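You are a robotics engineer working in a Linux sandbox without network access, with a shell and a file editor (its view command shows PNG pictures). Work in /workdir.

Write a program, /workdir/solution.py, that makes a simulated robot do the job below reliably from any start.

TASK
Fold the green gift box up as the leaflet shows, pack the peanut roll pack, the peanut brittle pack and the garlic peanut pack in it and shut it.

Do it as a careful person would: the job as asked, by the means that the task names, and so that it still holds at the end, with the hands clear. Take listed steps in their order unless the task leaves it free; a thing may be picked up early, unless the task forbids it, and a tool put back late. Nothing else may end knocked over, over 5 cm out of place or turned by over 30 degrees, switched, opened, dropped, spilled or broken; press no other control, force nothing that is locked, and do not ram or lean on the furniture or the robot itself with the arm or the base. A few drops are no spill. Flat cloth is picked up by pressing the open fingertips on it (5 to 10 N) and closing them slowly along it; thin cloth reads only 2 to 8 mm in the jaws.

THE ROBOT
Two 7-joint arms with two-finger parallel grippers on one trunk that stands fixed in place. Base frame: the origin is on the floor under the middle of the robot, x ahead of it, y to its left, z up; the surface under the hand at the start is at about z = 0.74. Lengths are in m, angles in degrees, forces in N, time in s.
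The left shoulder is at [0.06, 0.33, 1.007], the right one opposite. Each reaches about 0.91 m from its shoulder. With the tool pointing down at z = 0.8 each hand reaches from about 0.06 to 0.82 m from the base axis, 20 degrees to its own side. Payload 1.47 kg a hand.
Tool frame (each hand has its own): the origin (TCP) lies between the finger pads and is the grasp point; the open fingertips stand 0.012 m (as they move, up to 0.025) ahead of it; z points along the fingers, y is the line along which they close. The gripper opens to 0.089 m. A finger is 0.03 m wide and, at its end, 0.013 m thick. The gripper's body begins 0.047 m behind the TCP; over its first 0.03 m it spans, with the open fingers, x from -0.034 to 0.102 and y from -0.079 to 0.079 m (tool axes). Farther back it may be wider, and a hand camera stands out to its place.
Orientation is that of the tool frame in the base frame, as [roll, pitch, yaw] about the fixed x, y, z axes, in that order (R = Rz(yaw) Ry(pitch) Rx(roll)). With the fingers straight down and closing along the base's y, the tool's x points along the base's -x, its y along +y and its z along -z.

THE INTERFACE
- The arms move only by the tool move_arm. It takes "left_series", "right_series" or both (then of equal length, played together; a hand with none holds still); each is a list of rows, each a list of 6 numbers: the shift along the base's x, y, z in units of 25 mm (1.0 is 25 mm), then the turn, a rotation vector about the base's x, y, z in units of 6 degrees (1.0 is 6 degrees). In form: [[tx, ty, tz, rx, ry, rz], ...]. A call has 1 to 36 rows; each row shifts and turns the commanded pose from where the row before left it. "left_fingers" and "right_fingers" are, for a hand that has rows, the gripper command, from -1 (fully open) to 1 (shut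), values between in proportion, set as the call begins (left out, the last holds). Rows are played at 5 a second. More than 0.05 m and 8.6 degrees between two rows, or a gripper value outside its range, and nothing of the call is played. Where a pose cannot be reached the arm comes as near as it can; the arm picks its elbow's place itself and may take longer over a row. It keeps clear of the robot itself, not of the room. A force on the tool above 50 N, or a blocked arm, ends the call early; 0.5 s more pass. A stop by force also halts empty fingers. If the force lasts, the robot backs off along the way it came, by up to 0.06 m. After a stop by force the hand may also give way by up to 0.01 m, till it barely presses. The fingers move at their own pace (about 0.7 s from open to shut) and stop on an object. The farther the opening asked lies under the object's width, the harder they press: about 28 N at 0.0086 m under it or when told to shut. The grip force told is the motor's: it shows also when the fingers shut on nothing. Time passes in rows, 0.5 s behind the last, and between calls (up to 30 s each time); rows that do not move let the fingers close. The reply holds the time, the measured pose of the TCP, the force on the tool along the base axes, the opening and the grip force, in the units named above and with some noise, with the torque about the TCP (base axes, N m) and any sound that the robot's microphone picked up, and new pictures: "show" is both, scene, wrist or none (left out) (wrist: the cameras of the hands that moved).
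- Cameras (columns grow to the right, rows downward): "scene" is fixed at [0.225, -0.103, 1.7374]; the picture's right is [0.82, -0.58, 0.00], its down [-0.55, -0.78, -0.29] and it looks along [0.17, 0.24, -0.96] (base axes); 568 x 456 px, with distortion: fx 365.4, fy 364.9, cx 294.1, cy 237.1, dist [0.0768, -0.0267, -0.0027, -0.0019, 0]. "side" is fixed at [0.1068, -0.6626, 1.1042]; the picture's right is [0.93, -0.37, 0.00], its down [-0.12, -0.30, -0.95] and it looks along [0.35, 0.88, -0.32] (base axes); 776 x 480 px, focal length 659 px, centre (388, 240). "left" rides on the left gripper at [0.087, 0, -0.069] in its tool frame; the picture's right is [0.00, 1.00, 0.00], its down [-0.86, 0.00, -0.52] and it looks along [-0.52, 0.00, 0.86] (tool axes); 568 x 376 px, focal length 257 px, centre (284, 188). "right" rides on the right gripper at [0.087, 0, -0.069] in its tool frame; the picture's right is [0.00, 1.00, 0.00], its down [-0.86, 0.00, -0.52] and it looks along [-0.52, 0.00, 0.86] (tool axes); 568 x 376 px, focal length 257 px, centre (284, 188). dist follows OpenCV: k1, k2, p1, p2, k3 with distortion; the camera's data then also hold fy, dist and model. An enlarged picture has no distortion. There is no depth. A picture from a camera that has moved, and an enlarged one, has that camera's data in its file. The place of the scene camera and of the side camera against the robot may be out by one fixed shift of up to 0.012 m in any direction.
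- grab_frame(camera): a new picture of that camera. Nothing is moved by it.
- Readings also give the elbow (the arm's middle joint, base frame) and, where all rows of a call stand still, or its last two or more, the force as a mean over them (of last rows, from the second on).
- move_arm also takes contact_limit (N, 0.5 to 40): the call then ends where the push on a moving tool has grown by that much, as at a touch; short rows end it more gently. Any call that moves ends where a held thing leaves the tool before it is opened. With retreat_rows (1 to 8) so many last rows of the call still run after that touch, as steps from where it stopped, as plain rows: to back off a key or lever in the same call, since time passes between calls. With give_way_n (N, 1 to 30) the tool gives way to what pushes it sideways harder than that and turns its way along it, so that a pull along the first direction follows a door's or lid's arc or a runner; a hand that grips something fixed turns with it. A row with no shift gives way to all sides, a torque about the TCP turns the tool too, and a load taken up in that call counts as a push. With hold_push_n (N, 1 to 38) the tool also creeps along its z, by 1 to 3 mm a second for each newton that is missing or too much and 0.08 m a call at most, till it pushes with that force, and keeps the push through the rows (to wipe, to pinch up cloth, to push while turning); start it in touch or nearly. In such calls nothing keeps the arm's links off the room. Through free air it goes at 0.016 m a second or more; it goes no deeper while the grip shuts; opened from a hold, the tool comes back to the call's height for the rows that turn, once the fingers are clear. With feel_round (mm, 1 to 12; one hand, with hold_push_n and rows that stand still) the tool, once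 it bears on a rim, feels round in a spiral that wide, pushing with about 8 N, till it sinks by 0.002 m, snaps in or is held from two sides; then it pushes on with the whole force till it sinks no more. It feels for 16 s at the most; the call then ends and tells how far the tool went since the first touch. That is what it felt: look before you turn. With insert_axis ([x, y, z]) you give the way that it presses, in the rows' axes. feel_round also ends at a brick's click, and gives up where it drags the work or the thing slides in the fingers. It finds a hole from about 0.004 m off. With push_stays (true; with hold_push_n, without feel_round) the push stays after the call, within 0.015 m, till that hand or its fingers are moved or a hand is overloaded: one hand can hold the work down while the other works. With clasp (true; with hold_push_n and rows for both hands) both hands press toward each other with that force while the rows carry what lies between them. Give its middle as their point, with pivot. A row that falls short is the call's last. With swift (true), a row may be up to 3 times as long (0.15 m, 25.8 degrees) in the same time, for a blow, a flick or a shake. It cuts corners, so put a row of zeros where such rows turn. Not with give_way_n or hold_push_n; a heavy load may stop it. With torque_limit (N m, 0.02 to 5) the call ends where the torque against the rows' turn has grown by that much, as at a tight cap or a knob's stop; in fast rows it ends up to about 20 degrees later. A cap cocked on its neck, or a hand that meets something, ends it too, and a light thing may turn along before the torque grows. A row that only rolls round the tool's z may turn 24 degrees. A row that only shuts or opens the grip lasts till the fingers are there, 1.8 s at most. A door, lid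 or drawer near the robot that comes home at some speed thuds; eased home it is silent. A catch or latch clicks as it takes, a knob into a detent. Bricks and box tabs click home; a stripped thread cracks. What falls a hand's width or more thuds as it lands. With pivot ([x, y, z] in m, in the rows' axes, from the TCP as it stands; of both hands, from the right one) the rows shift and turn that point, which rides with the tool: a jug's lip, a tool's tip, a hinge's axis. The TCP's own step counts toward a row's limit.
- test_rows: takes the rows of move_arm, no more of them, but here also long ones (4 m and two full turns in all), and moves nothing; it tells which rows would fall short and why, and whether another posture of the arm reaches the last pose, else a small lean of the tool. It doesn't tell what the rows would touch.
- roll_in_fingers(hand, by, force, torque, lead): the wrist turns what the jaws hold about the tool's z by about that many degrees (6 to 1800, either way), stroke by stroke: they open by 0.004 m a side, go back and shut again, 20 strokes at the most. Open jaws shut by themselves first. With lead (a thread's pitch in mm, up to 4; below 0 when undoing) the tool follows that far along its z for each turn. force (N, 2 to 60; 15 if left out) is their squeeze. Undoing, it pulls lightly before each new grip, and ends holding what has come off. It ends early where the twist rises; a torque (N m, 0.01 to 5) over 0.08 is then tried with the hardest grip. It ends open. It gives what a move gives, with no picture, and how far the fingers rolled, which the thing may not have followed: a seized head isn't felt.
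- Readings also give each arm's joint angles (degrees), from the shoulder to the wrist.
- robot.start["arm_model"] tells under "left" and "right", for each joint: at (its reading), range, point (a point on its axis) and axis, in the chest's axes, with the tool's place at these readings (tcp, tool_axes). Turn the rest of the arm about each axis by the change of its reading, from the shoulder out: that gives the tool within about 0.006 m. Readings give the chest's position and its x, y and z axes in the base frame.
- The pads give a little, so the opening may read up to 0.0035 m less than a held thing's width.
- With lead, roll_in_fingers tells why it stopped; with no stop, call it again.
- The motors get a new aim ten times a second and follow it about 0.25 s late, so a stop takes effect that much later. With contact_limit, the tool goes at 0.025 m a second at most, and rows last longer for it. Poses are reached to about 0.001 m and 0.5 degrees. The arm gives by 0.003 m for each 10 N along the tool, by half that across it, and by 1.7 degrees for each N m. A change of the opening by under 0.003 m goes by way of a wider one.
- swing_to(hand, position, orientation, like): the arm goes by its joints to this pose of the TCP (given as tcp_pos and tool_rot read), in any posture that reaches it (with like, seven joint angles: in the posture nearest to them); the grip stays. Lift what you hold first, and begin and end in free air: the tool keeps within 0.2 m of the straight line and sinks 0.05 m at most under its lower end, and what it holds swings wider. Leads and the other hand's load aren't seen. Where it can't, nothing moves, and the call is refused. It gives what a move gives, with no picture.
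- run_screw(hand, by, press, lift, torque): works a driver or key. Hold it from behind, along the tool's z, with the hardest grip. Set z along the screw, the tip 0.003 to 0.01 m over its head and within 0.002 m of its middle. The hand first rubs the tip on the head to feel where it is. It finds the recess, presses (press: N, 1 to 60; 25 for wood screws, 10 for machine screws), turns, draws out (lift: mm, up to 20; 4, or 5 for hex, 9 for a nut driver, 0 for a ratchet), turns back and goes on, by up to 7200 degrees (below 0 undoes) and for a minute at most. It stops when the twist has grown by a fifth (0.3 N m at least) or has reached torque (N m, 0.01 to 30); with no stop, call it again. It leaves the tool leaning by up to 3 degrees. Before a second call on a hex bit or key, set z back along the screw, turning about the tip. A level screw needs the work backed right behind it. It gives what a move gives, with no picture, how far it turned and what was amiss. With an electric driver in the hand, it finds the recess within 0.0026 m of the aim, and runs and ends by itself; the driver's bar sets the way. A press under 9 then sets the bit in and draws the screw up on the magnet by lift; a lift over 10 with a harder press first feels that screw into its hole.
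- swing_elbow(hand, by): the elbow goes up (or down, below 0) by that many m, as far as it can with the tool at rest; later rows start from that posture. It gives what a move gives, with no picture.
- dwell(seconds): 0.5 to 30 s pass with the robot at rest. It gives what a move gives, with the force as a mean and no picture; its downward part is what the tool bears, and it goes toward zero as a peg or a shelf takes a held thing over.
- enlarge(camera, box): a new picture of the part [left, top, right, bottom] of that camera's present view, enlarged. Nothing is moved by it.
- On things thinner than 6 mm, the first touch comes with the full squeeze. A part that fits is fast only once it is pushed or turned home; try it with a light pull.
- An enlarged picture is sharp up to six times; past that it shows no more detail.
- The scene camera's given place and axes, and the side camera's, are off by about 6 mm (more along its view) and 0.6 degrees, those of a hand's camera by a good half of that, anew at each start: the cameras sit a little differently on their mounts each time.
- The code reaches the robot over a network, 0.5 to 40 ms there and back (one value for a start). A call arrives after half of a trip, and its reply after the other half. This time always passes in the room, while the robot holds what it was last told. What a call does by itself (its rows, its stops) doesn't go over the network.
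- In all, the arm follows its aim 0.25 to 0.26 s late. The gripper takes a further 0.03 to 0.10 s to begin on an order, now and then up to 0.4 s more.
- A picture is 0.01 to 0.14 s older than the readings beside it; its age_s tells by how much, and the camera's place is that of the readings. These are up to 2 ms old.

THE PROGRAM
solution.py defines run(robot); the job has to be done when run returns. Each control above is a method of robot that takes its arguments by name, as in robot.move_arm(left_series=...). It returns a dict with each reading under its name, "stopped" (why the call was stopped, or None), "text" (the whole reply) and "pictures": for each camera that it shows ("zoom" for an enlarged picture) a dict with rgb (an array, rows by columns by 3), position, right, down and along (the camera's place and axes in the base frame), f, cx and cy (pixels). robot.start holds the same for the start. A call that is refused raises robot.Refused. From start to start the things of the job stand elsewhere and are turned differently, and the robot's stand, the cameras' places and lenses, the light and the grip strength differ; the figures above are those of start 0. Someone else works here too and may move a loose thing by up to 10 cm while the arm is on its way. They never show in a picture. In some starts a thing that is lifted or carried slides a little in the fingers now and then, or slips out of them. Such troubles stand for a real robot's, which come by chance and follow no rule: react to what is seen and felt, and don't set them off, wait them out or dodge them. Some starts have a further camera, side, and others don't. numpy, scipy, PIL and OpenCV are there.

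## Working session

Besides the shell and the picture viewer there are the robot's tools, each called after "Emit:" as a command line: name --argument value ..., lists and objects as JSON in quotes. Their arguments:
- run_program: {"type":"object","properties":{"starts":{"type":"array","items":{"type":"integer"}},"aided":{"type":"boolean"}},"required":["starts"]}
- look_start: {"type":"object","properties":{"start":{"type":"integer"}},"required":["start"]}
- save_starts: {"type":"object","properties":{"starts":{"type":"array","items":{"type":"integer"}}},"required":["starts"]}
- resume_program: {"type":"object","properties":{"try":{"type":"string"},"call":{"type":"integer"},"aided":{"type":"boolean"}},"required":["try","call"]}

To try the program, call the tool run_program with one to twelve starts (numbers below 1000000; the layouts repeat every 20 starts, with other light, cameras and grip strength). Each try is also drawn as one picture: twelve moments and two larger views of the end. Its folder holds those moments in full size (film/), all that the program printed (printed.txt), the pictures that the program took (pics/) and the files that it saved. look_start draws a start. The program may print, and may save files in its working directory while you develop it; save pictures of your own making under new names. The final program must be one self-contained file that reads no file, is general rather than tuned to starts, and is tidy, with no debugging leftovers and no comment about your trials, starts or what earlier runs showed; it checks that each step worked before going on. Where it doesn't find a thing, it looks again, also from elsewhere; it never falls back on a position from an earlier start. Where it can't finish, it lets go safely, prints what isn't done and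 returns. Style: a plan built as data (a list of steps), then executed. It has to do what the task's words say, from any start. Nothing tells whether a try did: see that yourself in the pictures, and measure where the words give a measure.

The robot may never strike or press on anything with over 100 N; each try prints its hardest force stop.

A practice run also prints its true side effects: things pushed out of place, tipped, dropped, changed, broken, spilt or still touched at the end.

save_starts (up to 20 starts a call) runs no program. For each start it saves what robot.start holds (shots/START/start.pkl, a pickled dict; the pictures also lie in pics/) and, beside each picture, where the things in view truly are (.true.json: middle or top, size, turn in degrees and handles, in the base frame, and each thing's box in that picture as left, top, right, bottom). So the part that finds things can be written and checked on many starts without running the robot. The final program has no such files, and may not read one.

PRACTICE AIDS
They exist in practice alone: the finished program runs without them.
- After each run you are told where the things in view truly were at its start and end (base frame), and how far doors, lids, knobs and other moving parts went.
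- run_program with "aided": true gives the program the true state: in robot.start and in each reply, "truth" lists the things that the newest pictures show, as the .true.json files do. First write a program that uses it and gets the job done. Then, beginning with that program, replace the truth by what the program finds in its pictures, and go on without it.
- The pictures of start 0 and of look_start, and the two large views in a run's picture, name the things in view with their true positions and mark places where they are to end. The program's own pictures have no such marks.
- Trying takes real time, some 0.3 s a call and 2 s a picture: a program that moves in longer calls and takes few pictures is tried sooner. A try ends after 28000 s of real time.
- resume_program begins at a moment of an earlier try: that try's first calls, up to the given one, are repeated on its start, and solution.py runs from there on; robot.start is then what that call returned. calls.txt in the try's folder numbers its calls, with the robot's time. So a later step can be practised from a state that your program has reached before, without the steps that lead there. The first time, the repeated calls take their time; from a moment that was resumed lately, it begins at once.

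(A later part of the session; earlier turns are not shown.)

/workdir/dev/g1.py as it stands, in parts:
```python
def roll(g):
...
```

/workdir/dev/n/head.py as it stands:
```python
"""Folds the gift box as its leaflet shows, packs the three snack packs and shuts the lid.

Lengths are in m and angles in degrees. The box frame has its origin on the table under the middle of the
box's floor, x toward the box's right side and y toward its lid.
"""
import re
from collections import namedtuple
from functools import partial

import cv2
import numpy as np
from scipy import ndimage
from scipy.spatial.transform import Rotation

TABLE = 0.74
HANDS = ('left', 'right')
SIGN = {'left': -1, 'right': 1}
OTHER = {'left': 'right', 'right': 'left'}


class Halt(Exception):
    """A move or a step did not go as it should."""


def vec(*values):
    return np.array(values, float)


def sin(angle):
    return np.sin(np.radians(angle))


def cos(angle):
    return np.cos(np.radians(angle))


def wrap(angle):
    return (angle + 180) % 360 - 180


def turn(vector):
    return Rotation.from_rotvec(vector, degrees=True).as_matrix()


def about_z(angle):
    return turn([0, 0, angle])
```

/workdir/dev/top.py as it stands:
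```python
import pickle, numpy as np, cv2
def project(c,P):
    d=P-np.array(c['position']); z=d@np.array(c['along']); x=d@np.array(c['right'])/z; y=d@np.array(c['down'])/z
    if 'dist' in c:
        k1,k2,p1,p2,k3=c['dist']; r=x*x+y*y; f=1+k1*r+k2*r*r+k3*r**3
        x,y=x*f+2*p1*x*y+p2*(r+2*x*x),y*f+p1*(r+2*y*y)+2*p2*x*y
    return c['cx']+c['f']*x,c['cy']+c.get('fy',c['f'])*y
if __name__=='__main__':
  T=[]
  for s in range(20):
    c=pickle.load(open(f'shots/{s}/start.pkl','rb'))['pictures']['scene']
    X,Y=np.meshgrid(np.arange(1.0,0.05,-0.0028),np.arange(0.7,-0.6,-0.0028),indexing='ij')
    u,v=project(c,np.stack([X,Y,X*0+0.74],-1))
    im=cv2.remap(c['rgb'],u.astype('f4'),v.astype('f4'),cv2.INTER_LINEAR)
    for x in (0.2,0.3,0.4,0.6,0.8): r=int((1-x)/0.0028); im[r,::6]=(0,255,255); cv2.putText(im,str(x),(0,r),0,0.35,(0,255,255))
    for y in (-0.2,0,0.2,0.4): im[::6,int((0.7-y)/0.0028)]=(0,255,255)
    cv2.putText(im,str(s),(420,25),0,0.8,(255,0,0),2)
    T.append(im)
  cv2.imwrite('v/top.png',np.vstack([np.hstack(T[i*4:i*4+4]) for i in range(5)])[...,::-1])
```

View /workdir/v/m.png

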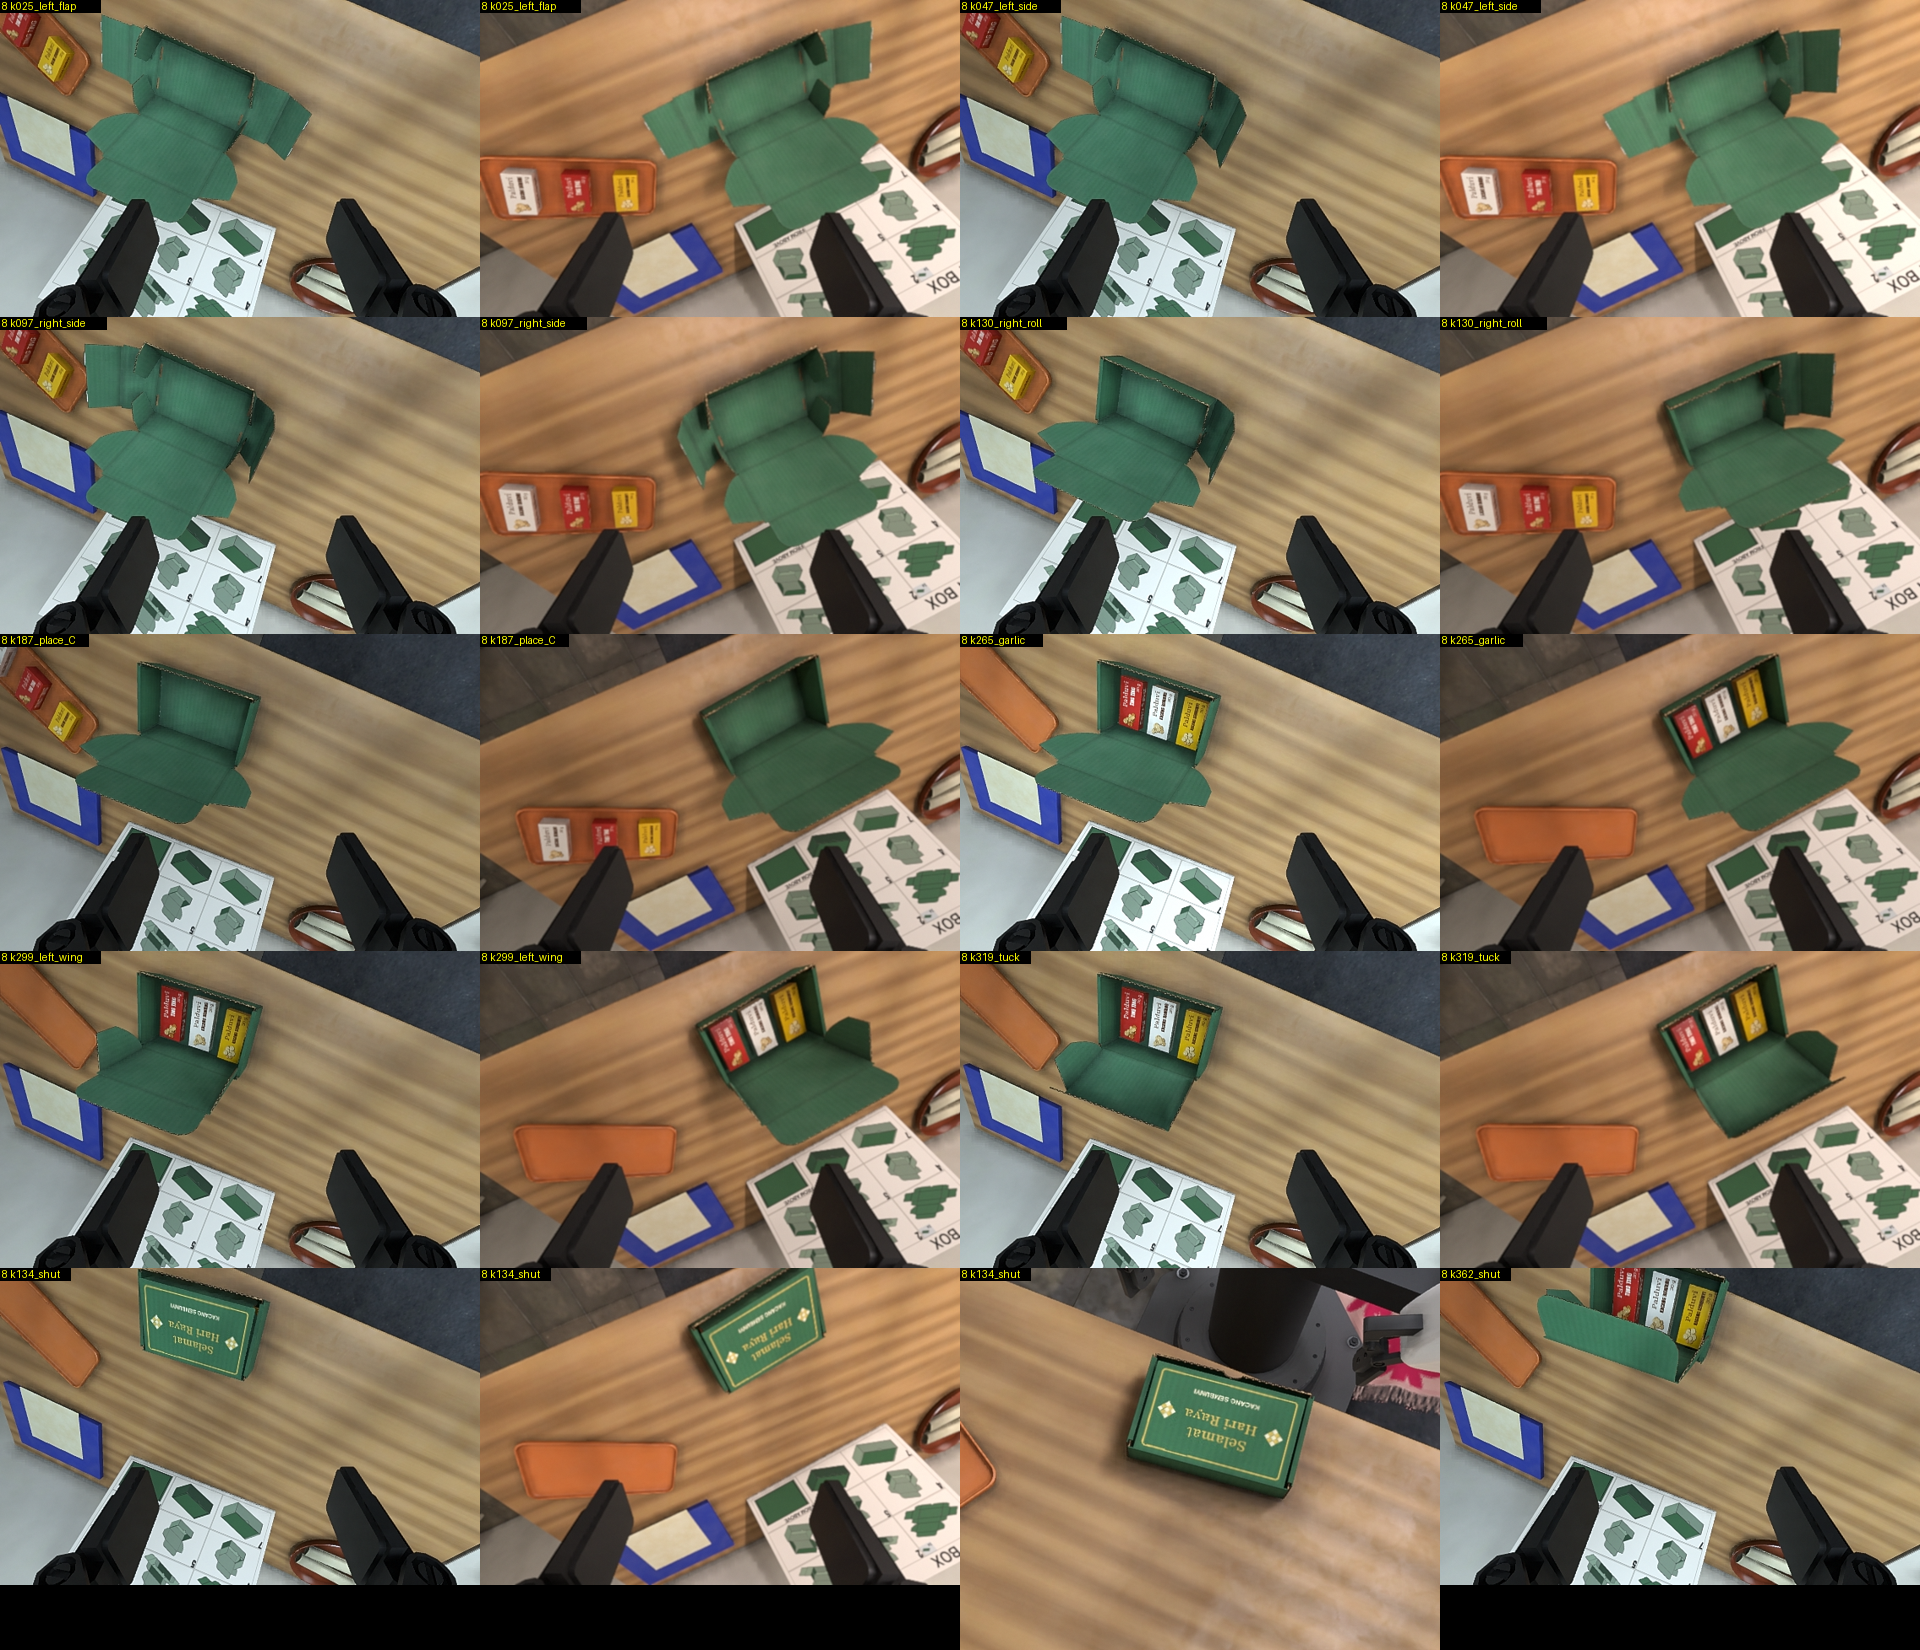

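```bash
cd /workdir; python3 - <<'E'
import pickle,numpy as np,json
np.set_printoptions(precision=4,suppress=True)
d=pickle.load(open('runs/056_start8/k097_right_side.pkl','rb'))
for k,t in d['truth'].items(): print(k,{a:b for a,b in t.items() if a not in('name','box')})
print(d['frame'],d['box'])
p=d['pics'][0]; print({k:v for k,v in p.items() if k!='rgb'})
E
python3 dev/top.py
```

```text
green gift box {'centre': [0.543, 0.059, 0.741], 'size': [0.186, 0.107, 0.002], 'yaw': -90.0, 'tilt': 0, 'foot_top_z': [0.74, 0.742]}
peanut roll pack {'centre': [0.61, -0.249, 0.754], 'size': [0.084, 0.04, 0.02], 'yaw': 152.0, 'tilt': 0, 'foot_top_z': [0.744, 0.764]}
inside {'top': [0.547, 0.059, 0.742], 'size': [0.147, 0.081], 'yaw': -90.0}
peanut brittle pack {'centre': [0.569, -0.32, 0.754], 'size': [0.084, 0.04, 0.02], 'yaw': 149.0, 'tilt': 0, 'foot_top_z': [0.744, 0.764]}
garlic peanut pack {'centre': [0.527, -0.391, 0.754], 'size': [0.084, 0.04, 0.02], 'yaw': 146.0, 'tilt': 0, 'foot_top_z': [0.744, 0.764]}
left inner {'centre': [0.544, 0.196, 0.816], 'handles': [[0.544, 0.199, 0.836]], 'moves': 'turns', 'axis': [1.0, 0.0, 0.0], 'pivot': [0.544, 0.192, 0.788], 'now': 30.4, 'shut_open': [90.0, 0.0]}
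right inner {'centre': [0.543, -0.087, 0.81], 'handles': [[0.543, -0.092, 0.83]], 'moves': 'turns', 'axis': [-1.0, 0.0, 0.0], 'pivot': [0.543, -0.079, 0.783], 'now': 30.1, 'shut_open': [90.0, 0.0]}
right wing {'centre': [0.643, -0.048, 0.842], 'handles': [[0.648, -0.067, 0.851]], 'moves': 'turns', 'axis': [-0.42, 0.0, -0.91], 'pivot': [0.642, -0.026, 0.839], 'now': 0.1, 'shut_open': [90.0, 0.0]}
left wing {'centre': [0.644, 0.165, 0.842], 'handles': [[0.648, 0.185, 0.852]], 'moves': 'turns', 'axis': [0.42, 0.0, 0.91], 'pivot': [0.643, 0.144, 0.839], 'now': 0.1, 'shut_open': [90.0, 0.0]}
left top {'centre': [0.544, 0.19, 0.787], 'moves': 'turns', 'axis': [1.0, 0.0, 0.0], 'pivot': [0.544, 0.189, 0.785], 'now': 1.1, 'shut_open': [90.0, 0.0]}
tuck {'centre': [0.673, 0.059, 0.912], 'handles': [[0.678, 0.059, 0.929]], 'moves': 'turns', 'axis': [0.0, -1.0, 0.0], 'pivot': [0.665, 0.059, 0.888], 'now': 6.2, 'shut_open': [90.0, 0.0]}
right top {'centre': [0.543, -0.078, 0.782], 'moves': 'turns', 'axis': [-1.0, 0.0, 0.0], 'pivot': [0.543, -0.076, 0.78], 'now': 1.4, 'shut_open': [90.0, 0.0]}
right front ear {'centre': [0.501, -0.038, 0.774], 'handles': [[0.518, -0.044, 0.777]], 'moves': 'turns', 'axis': [-0.36, 0.0, 0.93], 'pivot': [0.479, -0.032, 0.768], 'now': 73.9, 'shut_open': [90.0, 0.0]}
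left front ear {'centre': [0.501, 0.156, 0.774], 'handles': [[0.519, 0.16, 0.777]], 'moves': 'turns', 'axis': [0.36, 0.0, -0.93], 'pivot': [0.479, 0.15, 0.768], 'now': 75.9, 'shut_open': [90.0, 0.0]}
left outer {'centre': [0.544, 0.171, 0.763], 'moves': 'turns', 'axis': [1.0, 0.0, 0.0], 'pivot': [0.544, 0.152, 0.741], 'now': 50.0, 'shut_open': [90.0, 0.0]}
right outer {'centre': [0.543, -0.055, 0.761], 'moves': 'turns', 'axis': [-1.0, 0.0, 0.0], 'pivot': [0.543, -0.034, 0.741], 'now': 43.1, 'shut_open': [90.0, 0.0]}
(np.float64(0.541), np.float64(0.05985), np.float64(-90.0)) {'front': 70, 'back': np.float64(65.49259476987028), 'lid': 0.6, 'tuck': 6.2, 'left front ear': 76.2, 'left back ear': 74.7, 'left outer': 51.7, 'left top': 1.2, 'left inner': 30.7, 'left wing': 0.1, 'right front ear': 73.7, 'right back ear': 74.5, 'right outer': 46, 'right top': -0.0, 'right inner': 35, 'right wing': 0.1}
{'position': array([0.3918, 0.1923, 1.1322]), 'right': array([-0.3337,  0.909 , -0.2496]), 'down': array([0.7669, 0.4158, 0.4889]), 'along': array([ 0.5483, -0.0284, -0.8359]), 'f': 257.4, 'cx': 284.0, 'cy': 188.0, 'age_s': 0.114}
```

View /workdir/v/top.png

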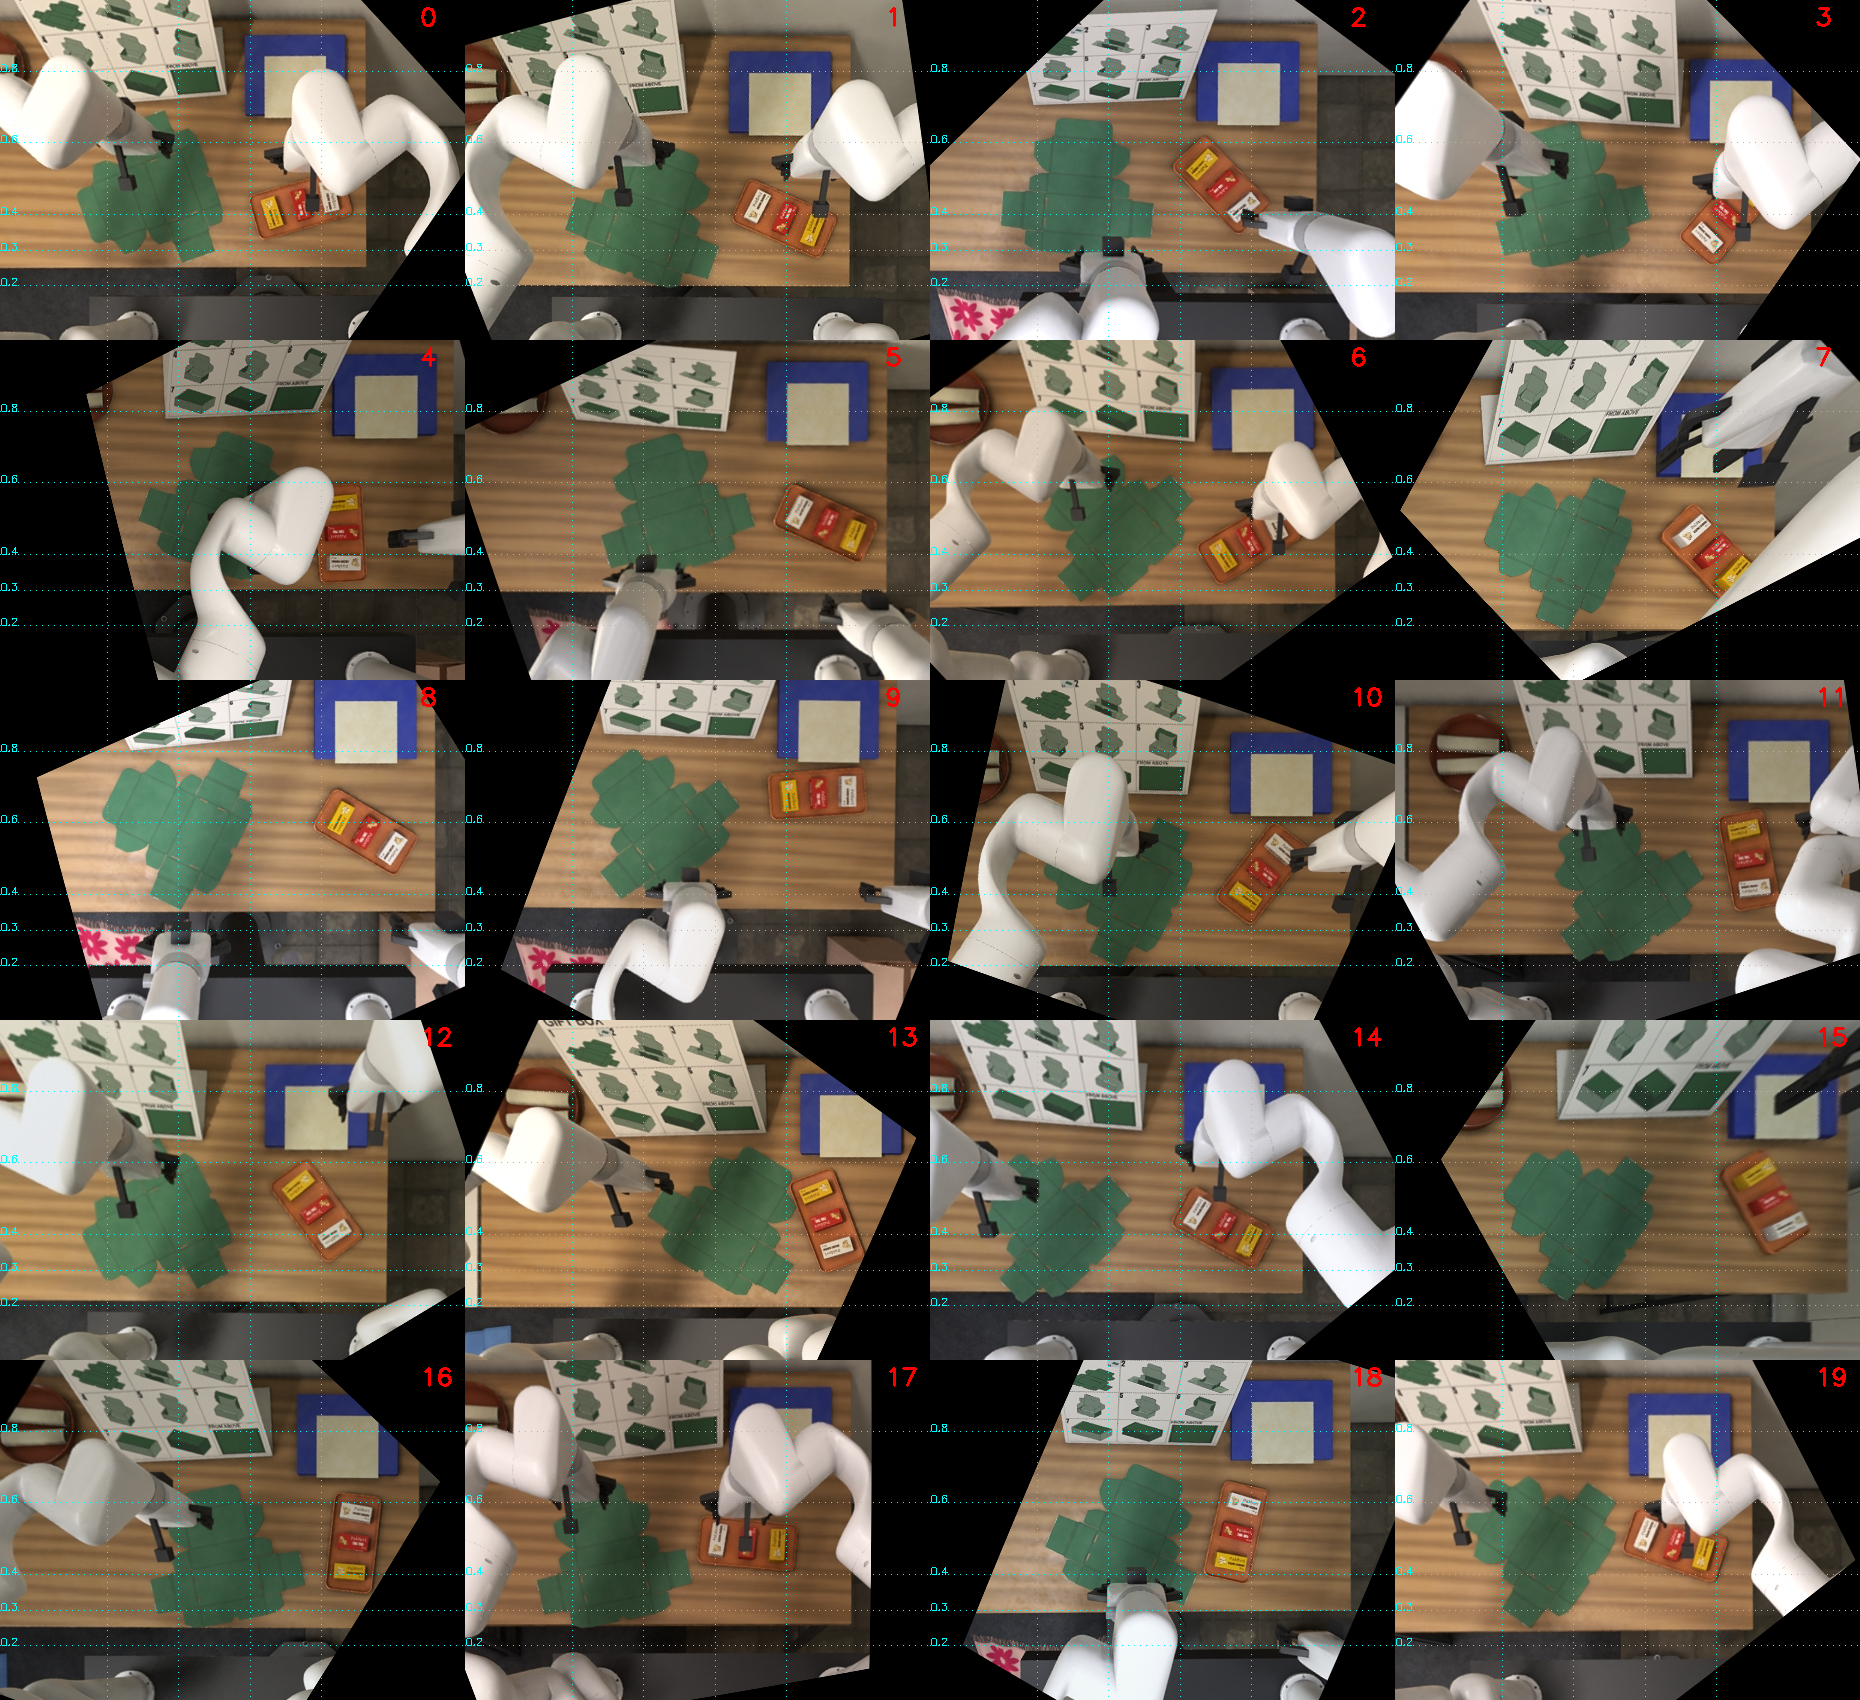

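```bash
cd /workdir/dev/n; cat > shape.py <<'E'
# ---------------------------------------------------------------- the box's shape

CARD = 0.0015


def symmetric(right_half):
    return right_half + [(-x, y) for x, y in right_half[::-1]]


def side_panels(hand):
    s = SIGN[hand]
    ear = [(91, 55.5), (137, 55.5), (140.5, 59.5), (140.5, 92.8), (115, 106.7), (91, 109)]
    panels = {
        'front ear': ('front', 91, [(x, -y) for x, y in ear]),
        'back ear': ('back', 91, ear),
        'outer': ('floor', 93.3, [(93.3, -53.5), (150.3, -53.5), (150.3, 53.5), (93.3, 53.5)]),
        'top': (f'{hand} outer', 150.3, [(150.3, -52), (155.1, -52), (155.1, 52), (150.3, 52)]),
        'inner': (f'{hand} top', 155.1, [(155.1, -51.5), (211, -49), (211, 49), (155.1, 51.5)]),
        'wing': ('lid', 85, [(85, 112), (97, 116), (108, 123.5), (120, 136), (135, 157), (135, 193), (85, 211)])}
    return {f'{hand} {name}': (parent, (s * crease, 0), [(s * x, y) for x, y in outline])
            for name, (parent, crease, outline) in panels.items()}


# name: (the panel that it hangs on, the crease's nearest point to the origin, outline), in mm on the flat blank
PANELS = {
    'floor': (None, None, symmetric([(93.3, -53.5), (93.3, 53.5)])),
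    'front': ('floor', (0, -53.5), symmetric([(0, -100), (8, -103), (12, -110), (91, -110), (91, -53.5)])),
    'back': ('floor', (0, 53.5), symmetric([(91, 53.5), (91, 110.4)])),
    'lid': ('back', (0, 110.4), symmetric([(85, 110.4), (85, 215)])),
    'tuck': ('lid', (0, 215), symmetric([(81, 215), (81, 245), (75, 260), (60, 266.5)])),
    **side_panels('left'), **side_panels('right')}
HINGES = list(PANELS)[1:]
OUTLINES = [np.array([(x / 1000, y / 1000, CARD / 2) for x, y in outline]) for _, _, outline in PANELS.values()]


def turning(axis, point, angles):
    """The 4 x 4 matrices of turns about an axis through a point."""
    twist = np.zeros((4, 4))
    twist[:3] = np.c_[np.cross(np.eye(3), axis), np.cross(point, axis)]
    angles = np.asarray(angles)[..., None, None]
    return np.eye(4) + sin(angles) * twist + (1 - cos(angles)) * (twist @ twist)


def panel_poses(states):
    """Where each panel is in the base frame, for states given as x, y, yaw and the angles of the hinges."""
    poses = {'floor': turning((0, 0, 1), (0, 0, 0), states[..., 2])}
    poses['floor'][..., :2, 3], poses['floor'][..., 2, 3] = states[..., :2], TABLE
    for i, name in enumerate(HINGES):
        parent, (x, y), _ = PANELS[name]
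        poses[name] = poses[parent] @ turning(np.sign([y, -x, 0]), (x / 1000, y / 1000, CARD / 2), states[..., 3 + i])
    return np.stack(list(poses.values()), axis=-3)


class Marks:
    """Points on the card, each with the number of its panel."""

    def __init__(self, by_panel):
        self.panel = np.concatenate([np.full(len(points), i) for i, points in enumerate(by_panel)])
        self.points = np.concatenate(by_panel)

    def at(self, states, which=slice(None)):
        poses = panel_poses(states)[..., self.panel[which], :3, :]
        return np.einsum('...nij,nj->...ni', poses[..., :3], self.points[which]) + poses[..., 3]


def along_outline(outline, phase):
    points = []
    for start, end in zip(outline, np.roll(outline, -1, axis=0)):
        count = int(np.linalg.norm(end - start) / 0.005)
        points += [start + (k + phase) / count * (end - start) for k in range(count)]
    return np.array(points)


CORNERS = Marks(OUTLINES)
RIM, RIM_AHEAD = (Marks([along_outline(outline, phase) for outline in OUTLINES]) for phase in (0.5, 0.6))


E
cat > tfit.py <<'E'
# dev: true state from the truth entries
import numpy as np
from scipy.optimize import least_squares
def true_state(G,T,guess):
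    H=G['HINGES']; P=G['PANELS']; names=list(P)
    s0=np.array(guess,float)
    for i,h in enumerate(H):
        if h in T and 'now' in T[h]: s0[3+i]=T[h]['now']
    if 'green gift box' in T: s0[:2]=T['green gift box']['centre'][:2]; s0[2]+= (T['green gift box']['yaw']-s0[2]+90)%180-90
    def res(s):
        M=G['panel_poses'](s); r=list((s-s0)[3:]*0.002)+[(s[2]-s0[2])*.002]
        for i,h in enumerate(H):
            if h in T and 'now' in T[h]:
                r.append((s[3+i]-T[h]['now'])*10)
                x,y=P[h][1]; o=G['OUTLINES'][i+1]
                piv=np.array([x/1e3,y/1e3,.00075,1]); ax=np.r_[np.sign([y,-x,0]),0]
                p=(M[i+1]@piv)[:3]; a=(M[i+1]@ax)[:3]; d=np.array(T[h]['pivot'])-p
                r+=list((d-(a*(d@a) if 'ear' in h or 'wing' in h else 0))*1000/.3)
                r+=list((a-np.array(T[h]['axis']))/.004)
        if 'green gift box' in T:
            r+=list((s[:2]-T['green gift box']['centre'][:2])*1000/.3)+[((s[2]-T['green gift box']['yaw']+90)%180-90)/.3]
        return np.array(r)
    f=least_squares(res,s0,x_scale=np.r_[.001,.001,np.ones(len(s0)-2)])
    sd=np.sqrt(np.diag(np.linalg.pinv(f.jac.T@f.jac)))
    return f.x,sd,np.sqrt(np.mean(f.fun**2))
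E
cat > mkdata.py <<'E'
import sys,glob,pickle,numpy as np,os
sys.path.insert(0,'/workdir/dev/n')
G={}; exec(open('/workdir/dev/n/head.py').read()+open('/workdir/dev/n/shape.py').read(),G)
from tfit import true_state
out=pickle.load(open('/workdir/dev/n/truth.pk','rb')) if os.path.exists('/workdir/dev/n/truth.pk') else {}
for f in sorted(glob.glob('/workdir/runs/*/k*.pkl')):
    if f in out: continue
    d=pickle.load(open(f,'rb'))
    if len(d['pics'])<2: continue
    T=d['truth']
    if 'green gift box' not in T and not any('now' in t for t in T.values()): continue
    fr=d['frame']
    if 'survey' in f:
        if 'green gift box' not in T: continue
        b=T['green gift box']; fr=(*b['centre'][:2],b['yaw'])
    g=np.r_[fr,[d['box'][h] for h in G['HINGES']]]
    s,sd,r=true_state(G,T,g); out[f]=(s,sd,r,g)
    if r>1.3: print(f,round(r,2),T.get('green gift box',{}).get('tilt'))
pickle.dump(out,open('/workdir/dev/n/truth.pk','wb')); print(len(out))
E
time python3 mkdata.py
```

```text
/workdir/runs/044_start5/k100_place_B.pkl 11.13 7
/workdir/runs/047_start5/k210_left_flap.pkl 23.77 11
/workdir/runs/047_start5/k235_left_flap.pkl 24.56 11
/workdir/runs/047_start5/k260_left_flap.pkl 23.9 11
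/workdir/runs/048_start5/k204_left_side.pkl 73.61 50
/workdir/runs/048_start5/k235_left_side.pkl 54.97 36
/workdir/runs/048_start8/k203_left_side.pkl 220.06 64
270
real	0m37.926s
user	0m36.831s
sys	0m0.525s
```

```bash
cd /workdir/dev/n; cat > /tmp/cs.py <<'E'
import sys,pickle,numpy as np,cv2
G={}; exec(open('/workdir/dev/n/head.py').read()+open('/workdir/dev/n/shape.py').read(),G)
T=pickle.load(open('truth.pk','rb')); seen=set(); np.set_printoptions(precision=3,suppress=True,linewidth=200)
for f,(s,sd,r,g) in T.items():
    st=f.split('/')[-2].split('_')[1]; tag=f.split('/')[-1][5:-4]
    if tag not in('survey1','right_ears','left_wing','back') or (st,tag) in seen or r>2: continue
    seen.add((st,tag)); d=pickle.load(open(f,'rb'))
    for p in d['pics'][:2]:
        C=G['CORNERS']; P=C.at(s)-p['position']; z=P@p['along']; uv=np.c_[p['cx']+p['f']*(P@p['right'])/z,p['cy']+p['f']*(P@p['down'])/z]
        m=np.zeros(p['rgb'].shape[:2],'u1')
        for i in range(17): cv2.fillPoly(m,[uv[C.panel==i].astype('i4')],1)
        c=cv2.GaussianBlur(p['rgb'].astype('f4'),(0,0),.7); S=c.sum(2)+10; a=(c[...,1]-c[...,0])/S; b=(c[...,1]-c[...,2])/S
        ins=cv2.erode(m,np.ones((11,11)))>0; ring=(cv2.dilate(m,np.ones((41,41)))>0)&~(cv2.dilate(m,np.ones((13,13)))>0)
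        fing=np.zeros_like(ins); fing[300:330,140:160]=1; 
        print(st,tag,'in GR',np.percentile(a[ins],[3,20,50,97]),'GB',np.percentile(b[ins],[3,50]),'S',np.percentile(S[ins],[1,50]).round(),'| ring GR',np.percentile(a[ring],[5,50,85]),'| fing',np.percentile(a[fing],[50,97]),np.percentile(S[fing],[50]).round())
E
python3 /tmp/cs.py
```

```text
start2 survey1 in GR [0.13  0.139 0.146 0.156] GB [0.079 0.085] S [243. 277.] | ring GR [-0.097 -0.087 -0.076] | fing [-0.006  0.016] [134.]
start2 survey1 in GR [0.125 0.134 0.14  0.149] GB [0.075 0.082] S [289. 318.] | ring GR [-0.1   -0.089 -0.073] | fing [-0.009 -0.004] [161.]
start5 survey1 in GR [0.108 0.134 0.141 0.153] GB [0.098 0.105] S [183. 216.] | ring GR [-0.114 -0.106 -0.099] | fing [-0.014 -0.005] [103.]
start5 survey1 in GR [0.14  0.15  0.157 0.167] GB [0.088 0.095] S [190. 216.] | ring GR [-0.094 -0.085 -0.072] | fing [0.011 0.019] [138.]
start9 survey1 in GR [0.112 0.123 0.129 0.14 ] GB [0.107 0.113] S [233. 260.] | ring GR [-0.127 -0.114 -0.105] | fing [-0.039 -0.028] [108.]
start9 survey1 in GR [0.126 0.135 0.141 0.151] GB [0.091 0.097] S [256. 286.] | ring GR [-0.107 -0.092 -0.08 ] | fing [-0.008 -0.001] [134.]
start19 survey1 in GR [0.119 0.129 0.136 0.146] GB [0.095 0.102] S [220. 251.] | ring GR [-0.12  -0.103 -0.088] | fing [-0.023 -0.017] [138.]
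start19 survey1 in GR [0.128 0.137 0.144 0.154] GB [0.095 0.101] S [235. 266.] | ring GR [-0.106 -0.09  -0.08 ] | fing [-0.007  0.008] [108.]
start19 back in GR [-0.022  0.129  0.137  0.152] GB [0.036 0.103] S [ 61. 214.] | ring GR [-0.117 -0.099 -0.027] | fing [-0.015 -0.013] [488.]
start19 back in GR [0.069 0.142 0.152 0.169] GB [0.095 0.116] S [103. 168.] | ring GR [-0.106 -0.085 -0.004] | fing [-0.01   0.005] [96.]
start5 back in GR [0.082 0.133 0.14  0.152] GB [0.095 0.104] S [ 82. 214.] | ring GR [-0.114 -0.104 -0.092] | fing [-0.01   0.103] [507.]
start5 back in GR [0.06  0.149 0.156 0.169] GB [0.088 0.096] S [ 89. 210.] | ring GR [-0.093 -0.082 -0.072] | fing [0.011 0.028] [115.]
start19 right_ears in GR [0.112 0.13  0.137 0.151] GB [0.094 0.103] S [111. 237.] | ring GR [-0.116 -0.095 -0.015] | fing [-0.017 -0.011] [134.]
start19 right_ears in GR [0.121 0.137 0.144 0.182] GB [0.094 0.102] S [ 92. 254.] | ring GR [-0.102 -0.079 -0.004] | fing [-0.006  0.006] [114.]
start17 survey1 in GR [0.079 0.104 0.112 0.122] GB [0.102 0.11 ] S [215. 267.] | ring GR [-0.146 -0.13  -0.121] | fing [-0.056 -0.037] [87.]
start17 survey1 in GR [0.092 0.102 0.109 0.119] GB [0.107 0.115] S [198. 241.] | ring GR [-0.152 -0.137 -0.113] | fing [-0.054 -0.046] [115.]
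start17 back in GR [0.096 0.107 0.115 0.128] GB [0.1   0.112] S [150. 238.] | ring GR [-0.151 -0.127 -0.063] | fing [-0.065 -0.024] [70.]
start17 back in GR [0.09  0.105 0.114 0.128] GB [0.107 0.132] S [137. 178.] | ring GR [-0.275 -0.137 -0.048] | fing [-0.043 -0.036] [131.]
start17 right_ears in GR [0.081 0.105 0.113 0.126] GB [0.102 0.113] S [113. 235.] | ring GR [-0.147 -0.126 -0.04 ] | fing [-0.053 -0.033] [79.]
start17 right_ears in GR [0.091 0.102 0.11  0.132] GB [0.109 0.12 ] S [ 86. 203.] | ring GR [-0.258 -0.13  -0.046] | fing [-0.047 -0.039] [122.]
start8 survey1 in GR [0.152 0.16  0.166 0.176] GB [0.069 0.075] S [285. 326.] | ring GR [-0.065 -0.054 -0.042] | fing [0.01  0.019] [144.]
start8 survey1 in GR [0.107 0.118 0.125 0.135] GB [0.095 0.102] S [274. 314.] | ring GR [-0.123 -0.111 -0.095] | fing [-0.036 -0.03 ] [136.]
start8 back in GR [0.147 0.158 0.166 0.179] GB [0.067 0.076] S [194. 290.] | ring GR [-0.123 -0.066 -0.059] | fing [-0.     0.006] [129.]
start8 back in GR [0.11  0.12  0.128 0.14 ] GB [0.092 0.108] S [175. 217.] | ring GR [-0.127 -0.113 -0.069] | fing [-0.03  -0.022] [155.]
start8 right_ears in GR [0.149 0.16  0.167 0.179] GB [0.067 0.075] S [185. 300.] | ring GR [-0.073 -0.054  0.018] | fing [0.006 0.013] [135.]
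start8 right_ears in GR [0.102 0.118 0.125 0.141] GB [0.093 0.101] S [110. 283.] | ring GR [-0.129 -0.106 -0.028] | fing [-0.03  -0.023] [153.]
start5 right_ears in GR [0.111 0.136 0.144 0.169] GB [0.099 0.111] S [ 77. 206.] | ring GR [-0.119 -0.098 -0.012] | fing [-0.022 -0.011] [88.]
start5 right_ears in GR [0.097 0.149 0.157 0.187] GB [0.085 0.1  ] S [ 90. 219.] | ring GR [-0.096 -0.077  0.005] | fing [0.01  0.017] [145.]
start8 left_wing in GR [-0.399  0.02   0.161  0.194] GB [0.   0.08] S [104. 243.] | ring GR [-0.179 -0.057  0.019] | fing [0.005 0.012] [129.]
start8 left_wing in GR [-0.359 -0.035  0.118  0.175] GB [0.02  0.108] S [ 44. 223.] | ring GR [-0.126 -0.104 -0.025] | fing [-0.03  -0.024] [139.]
```

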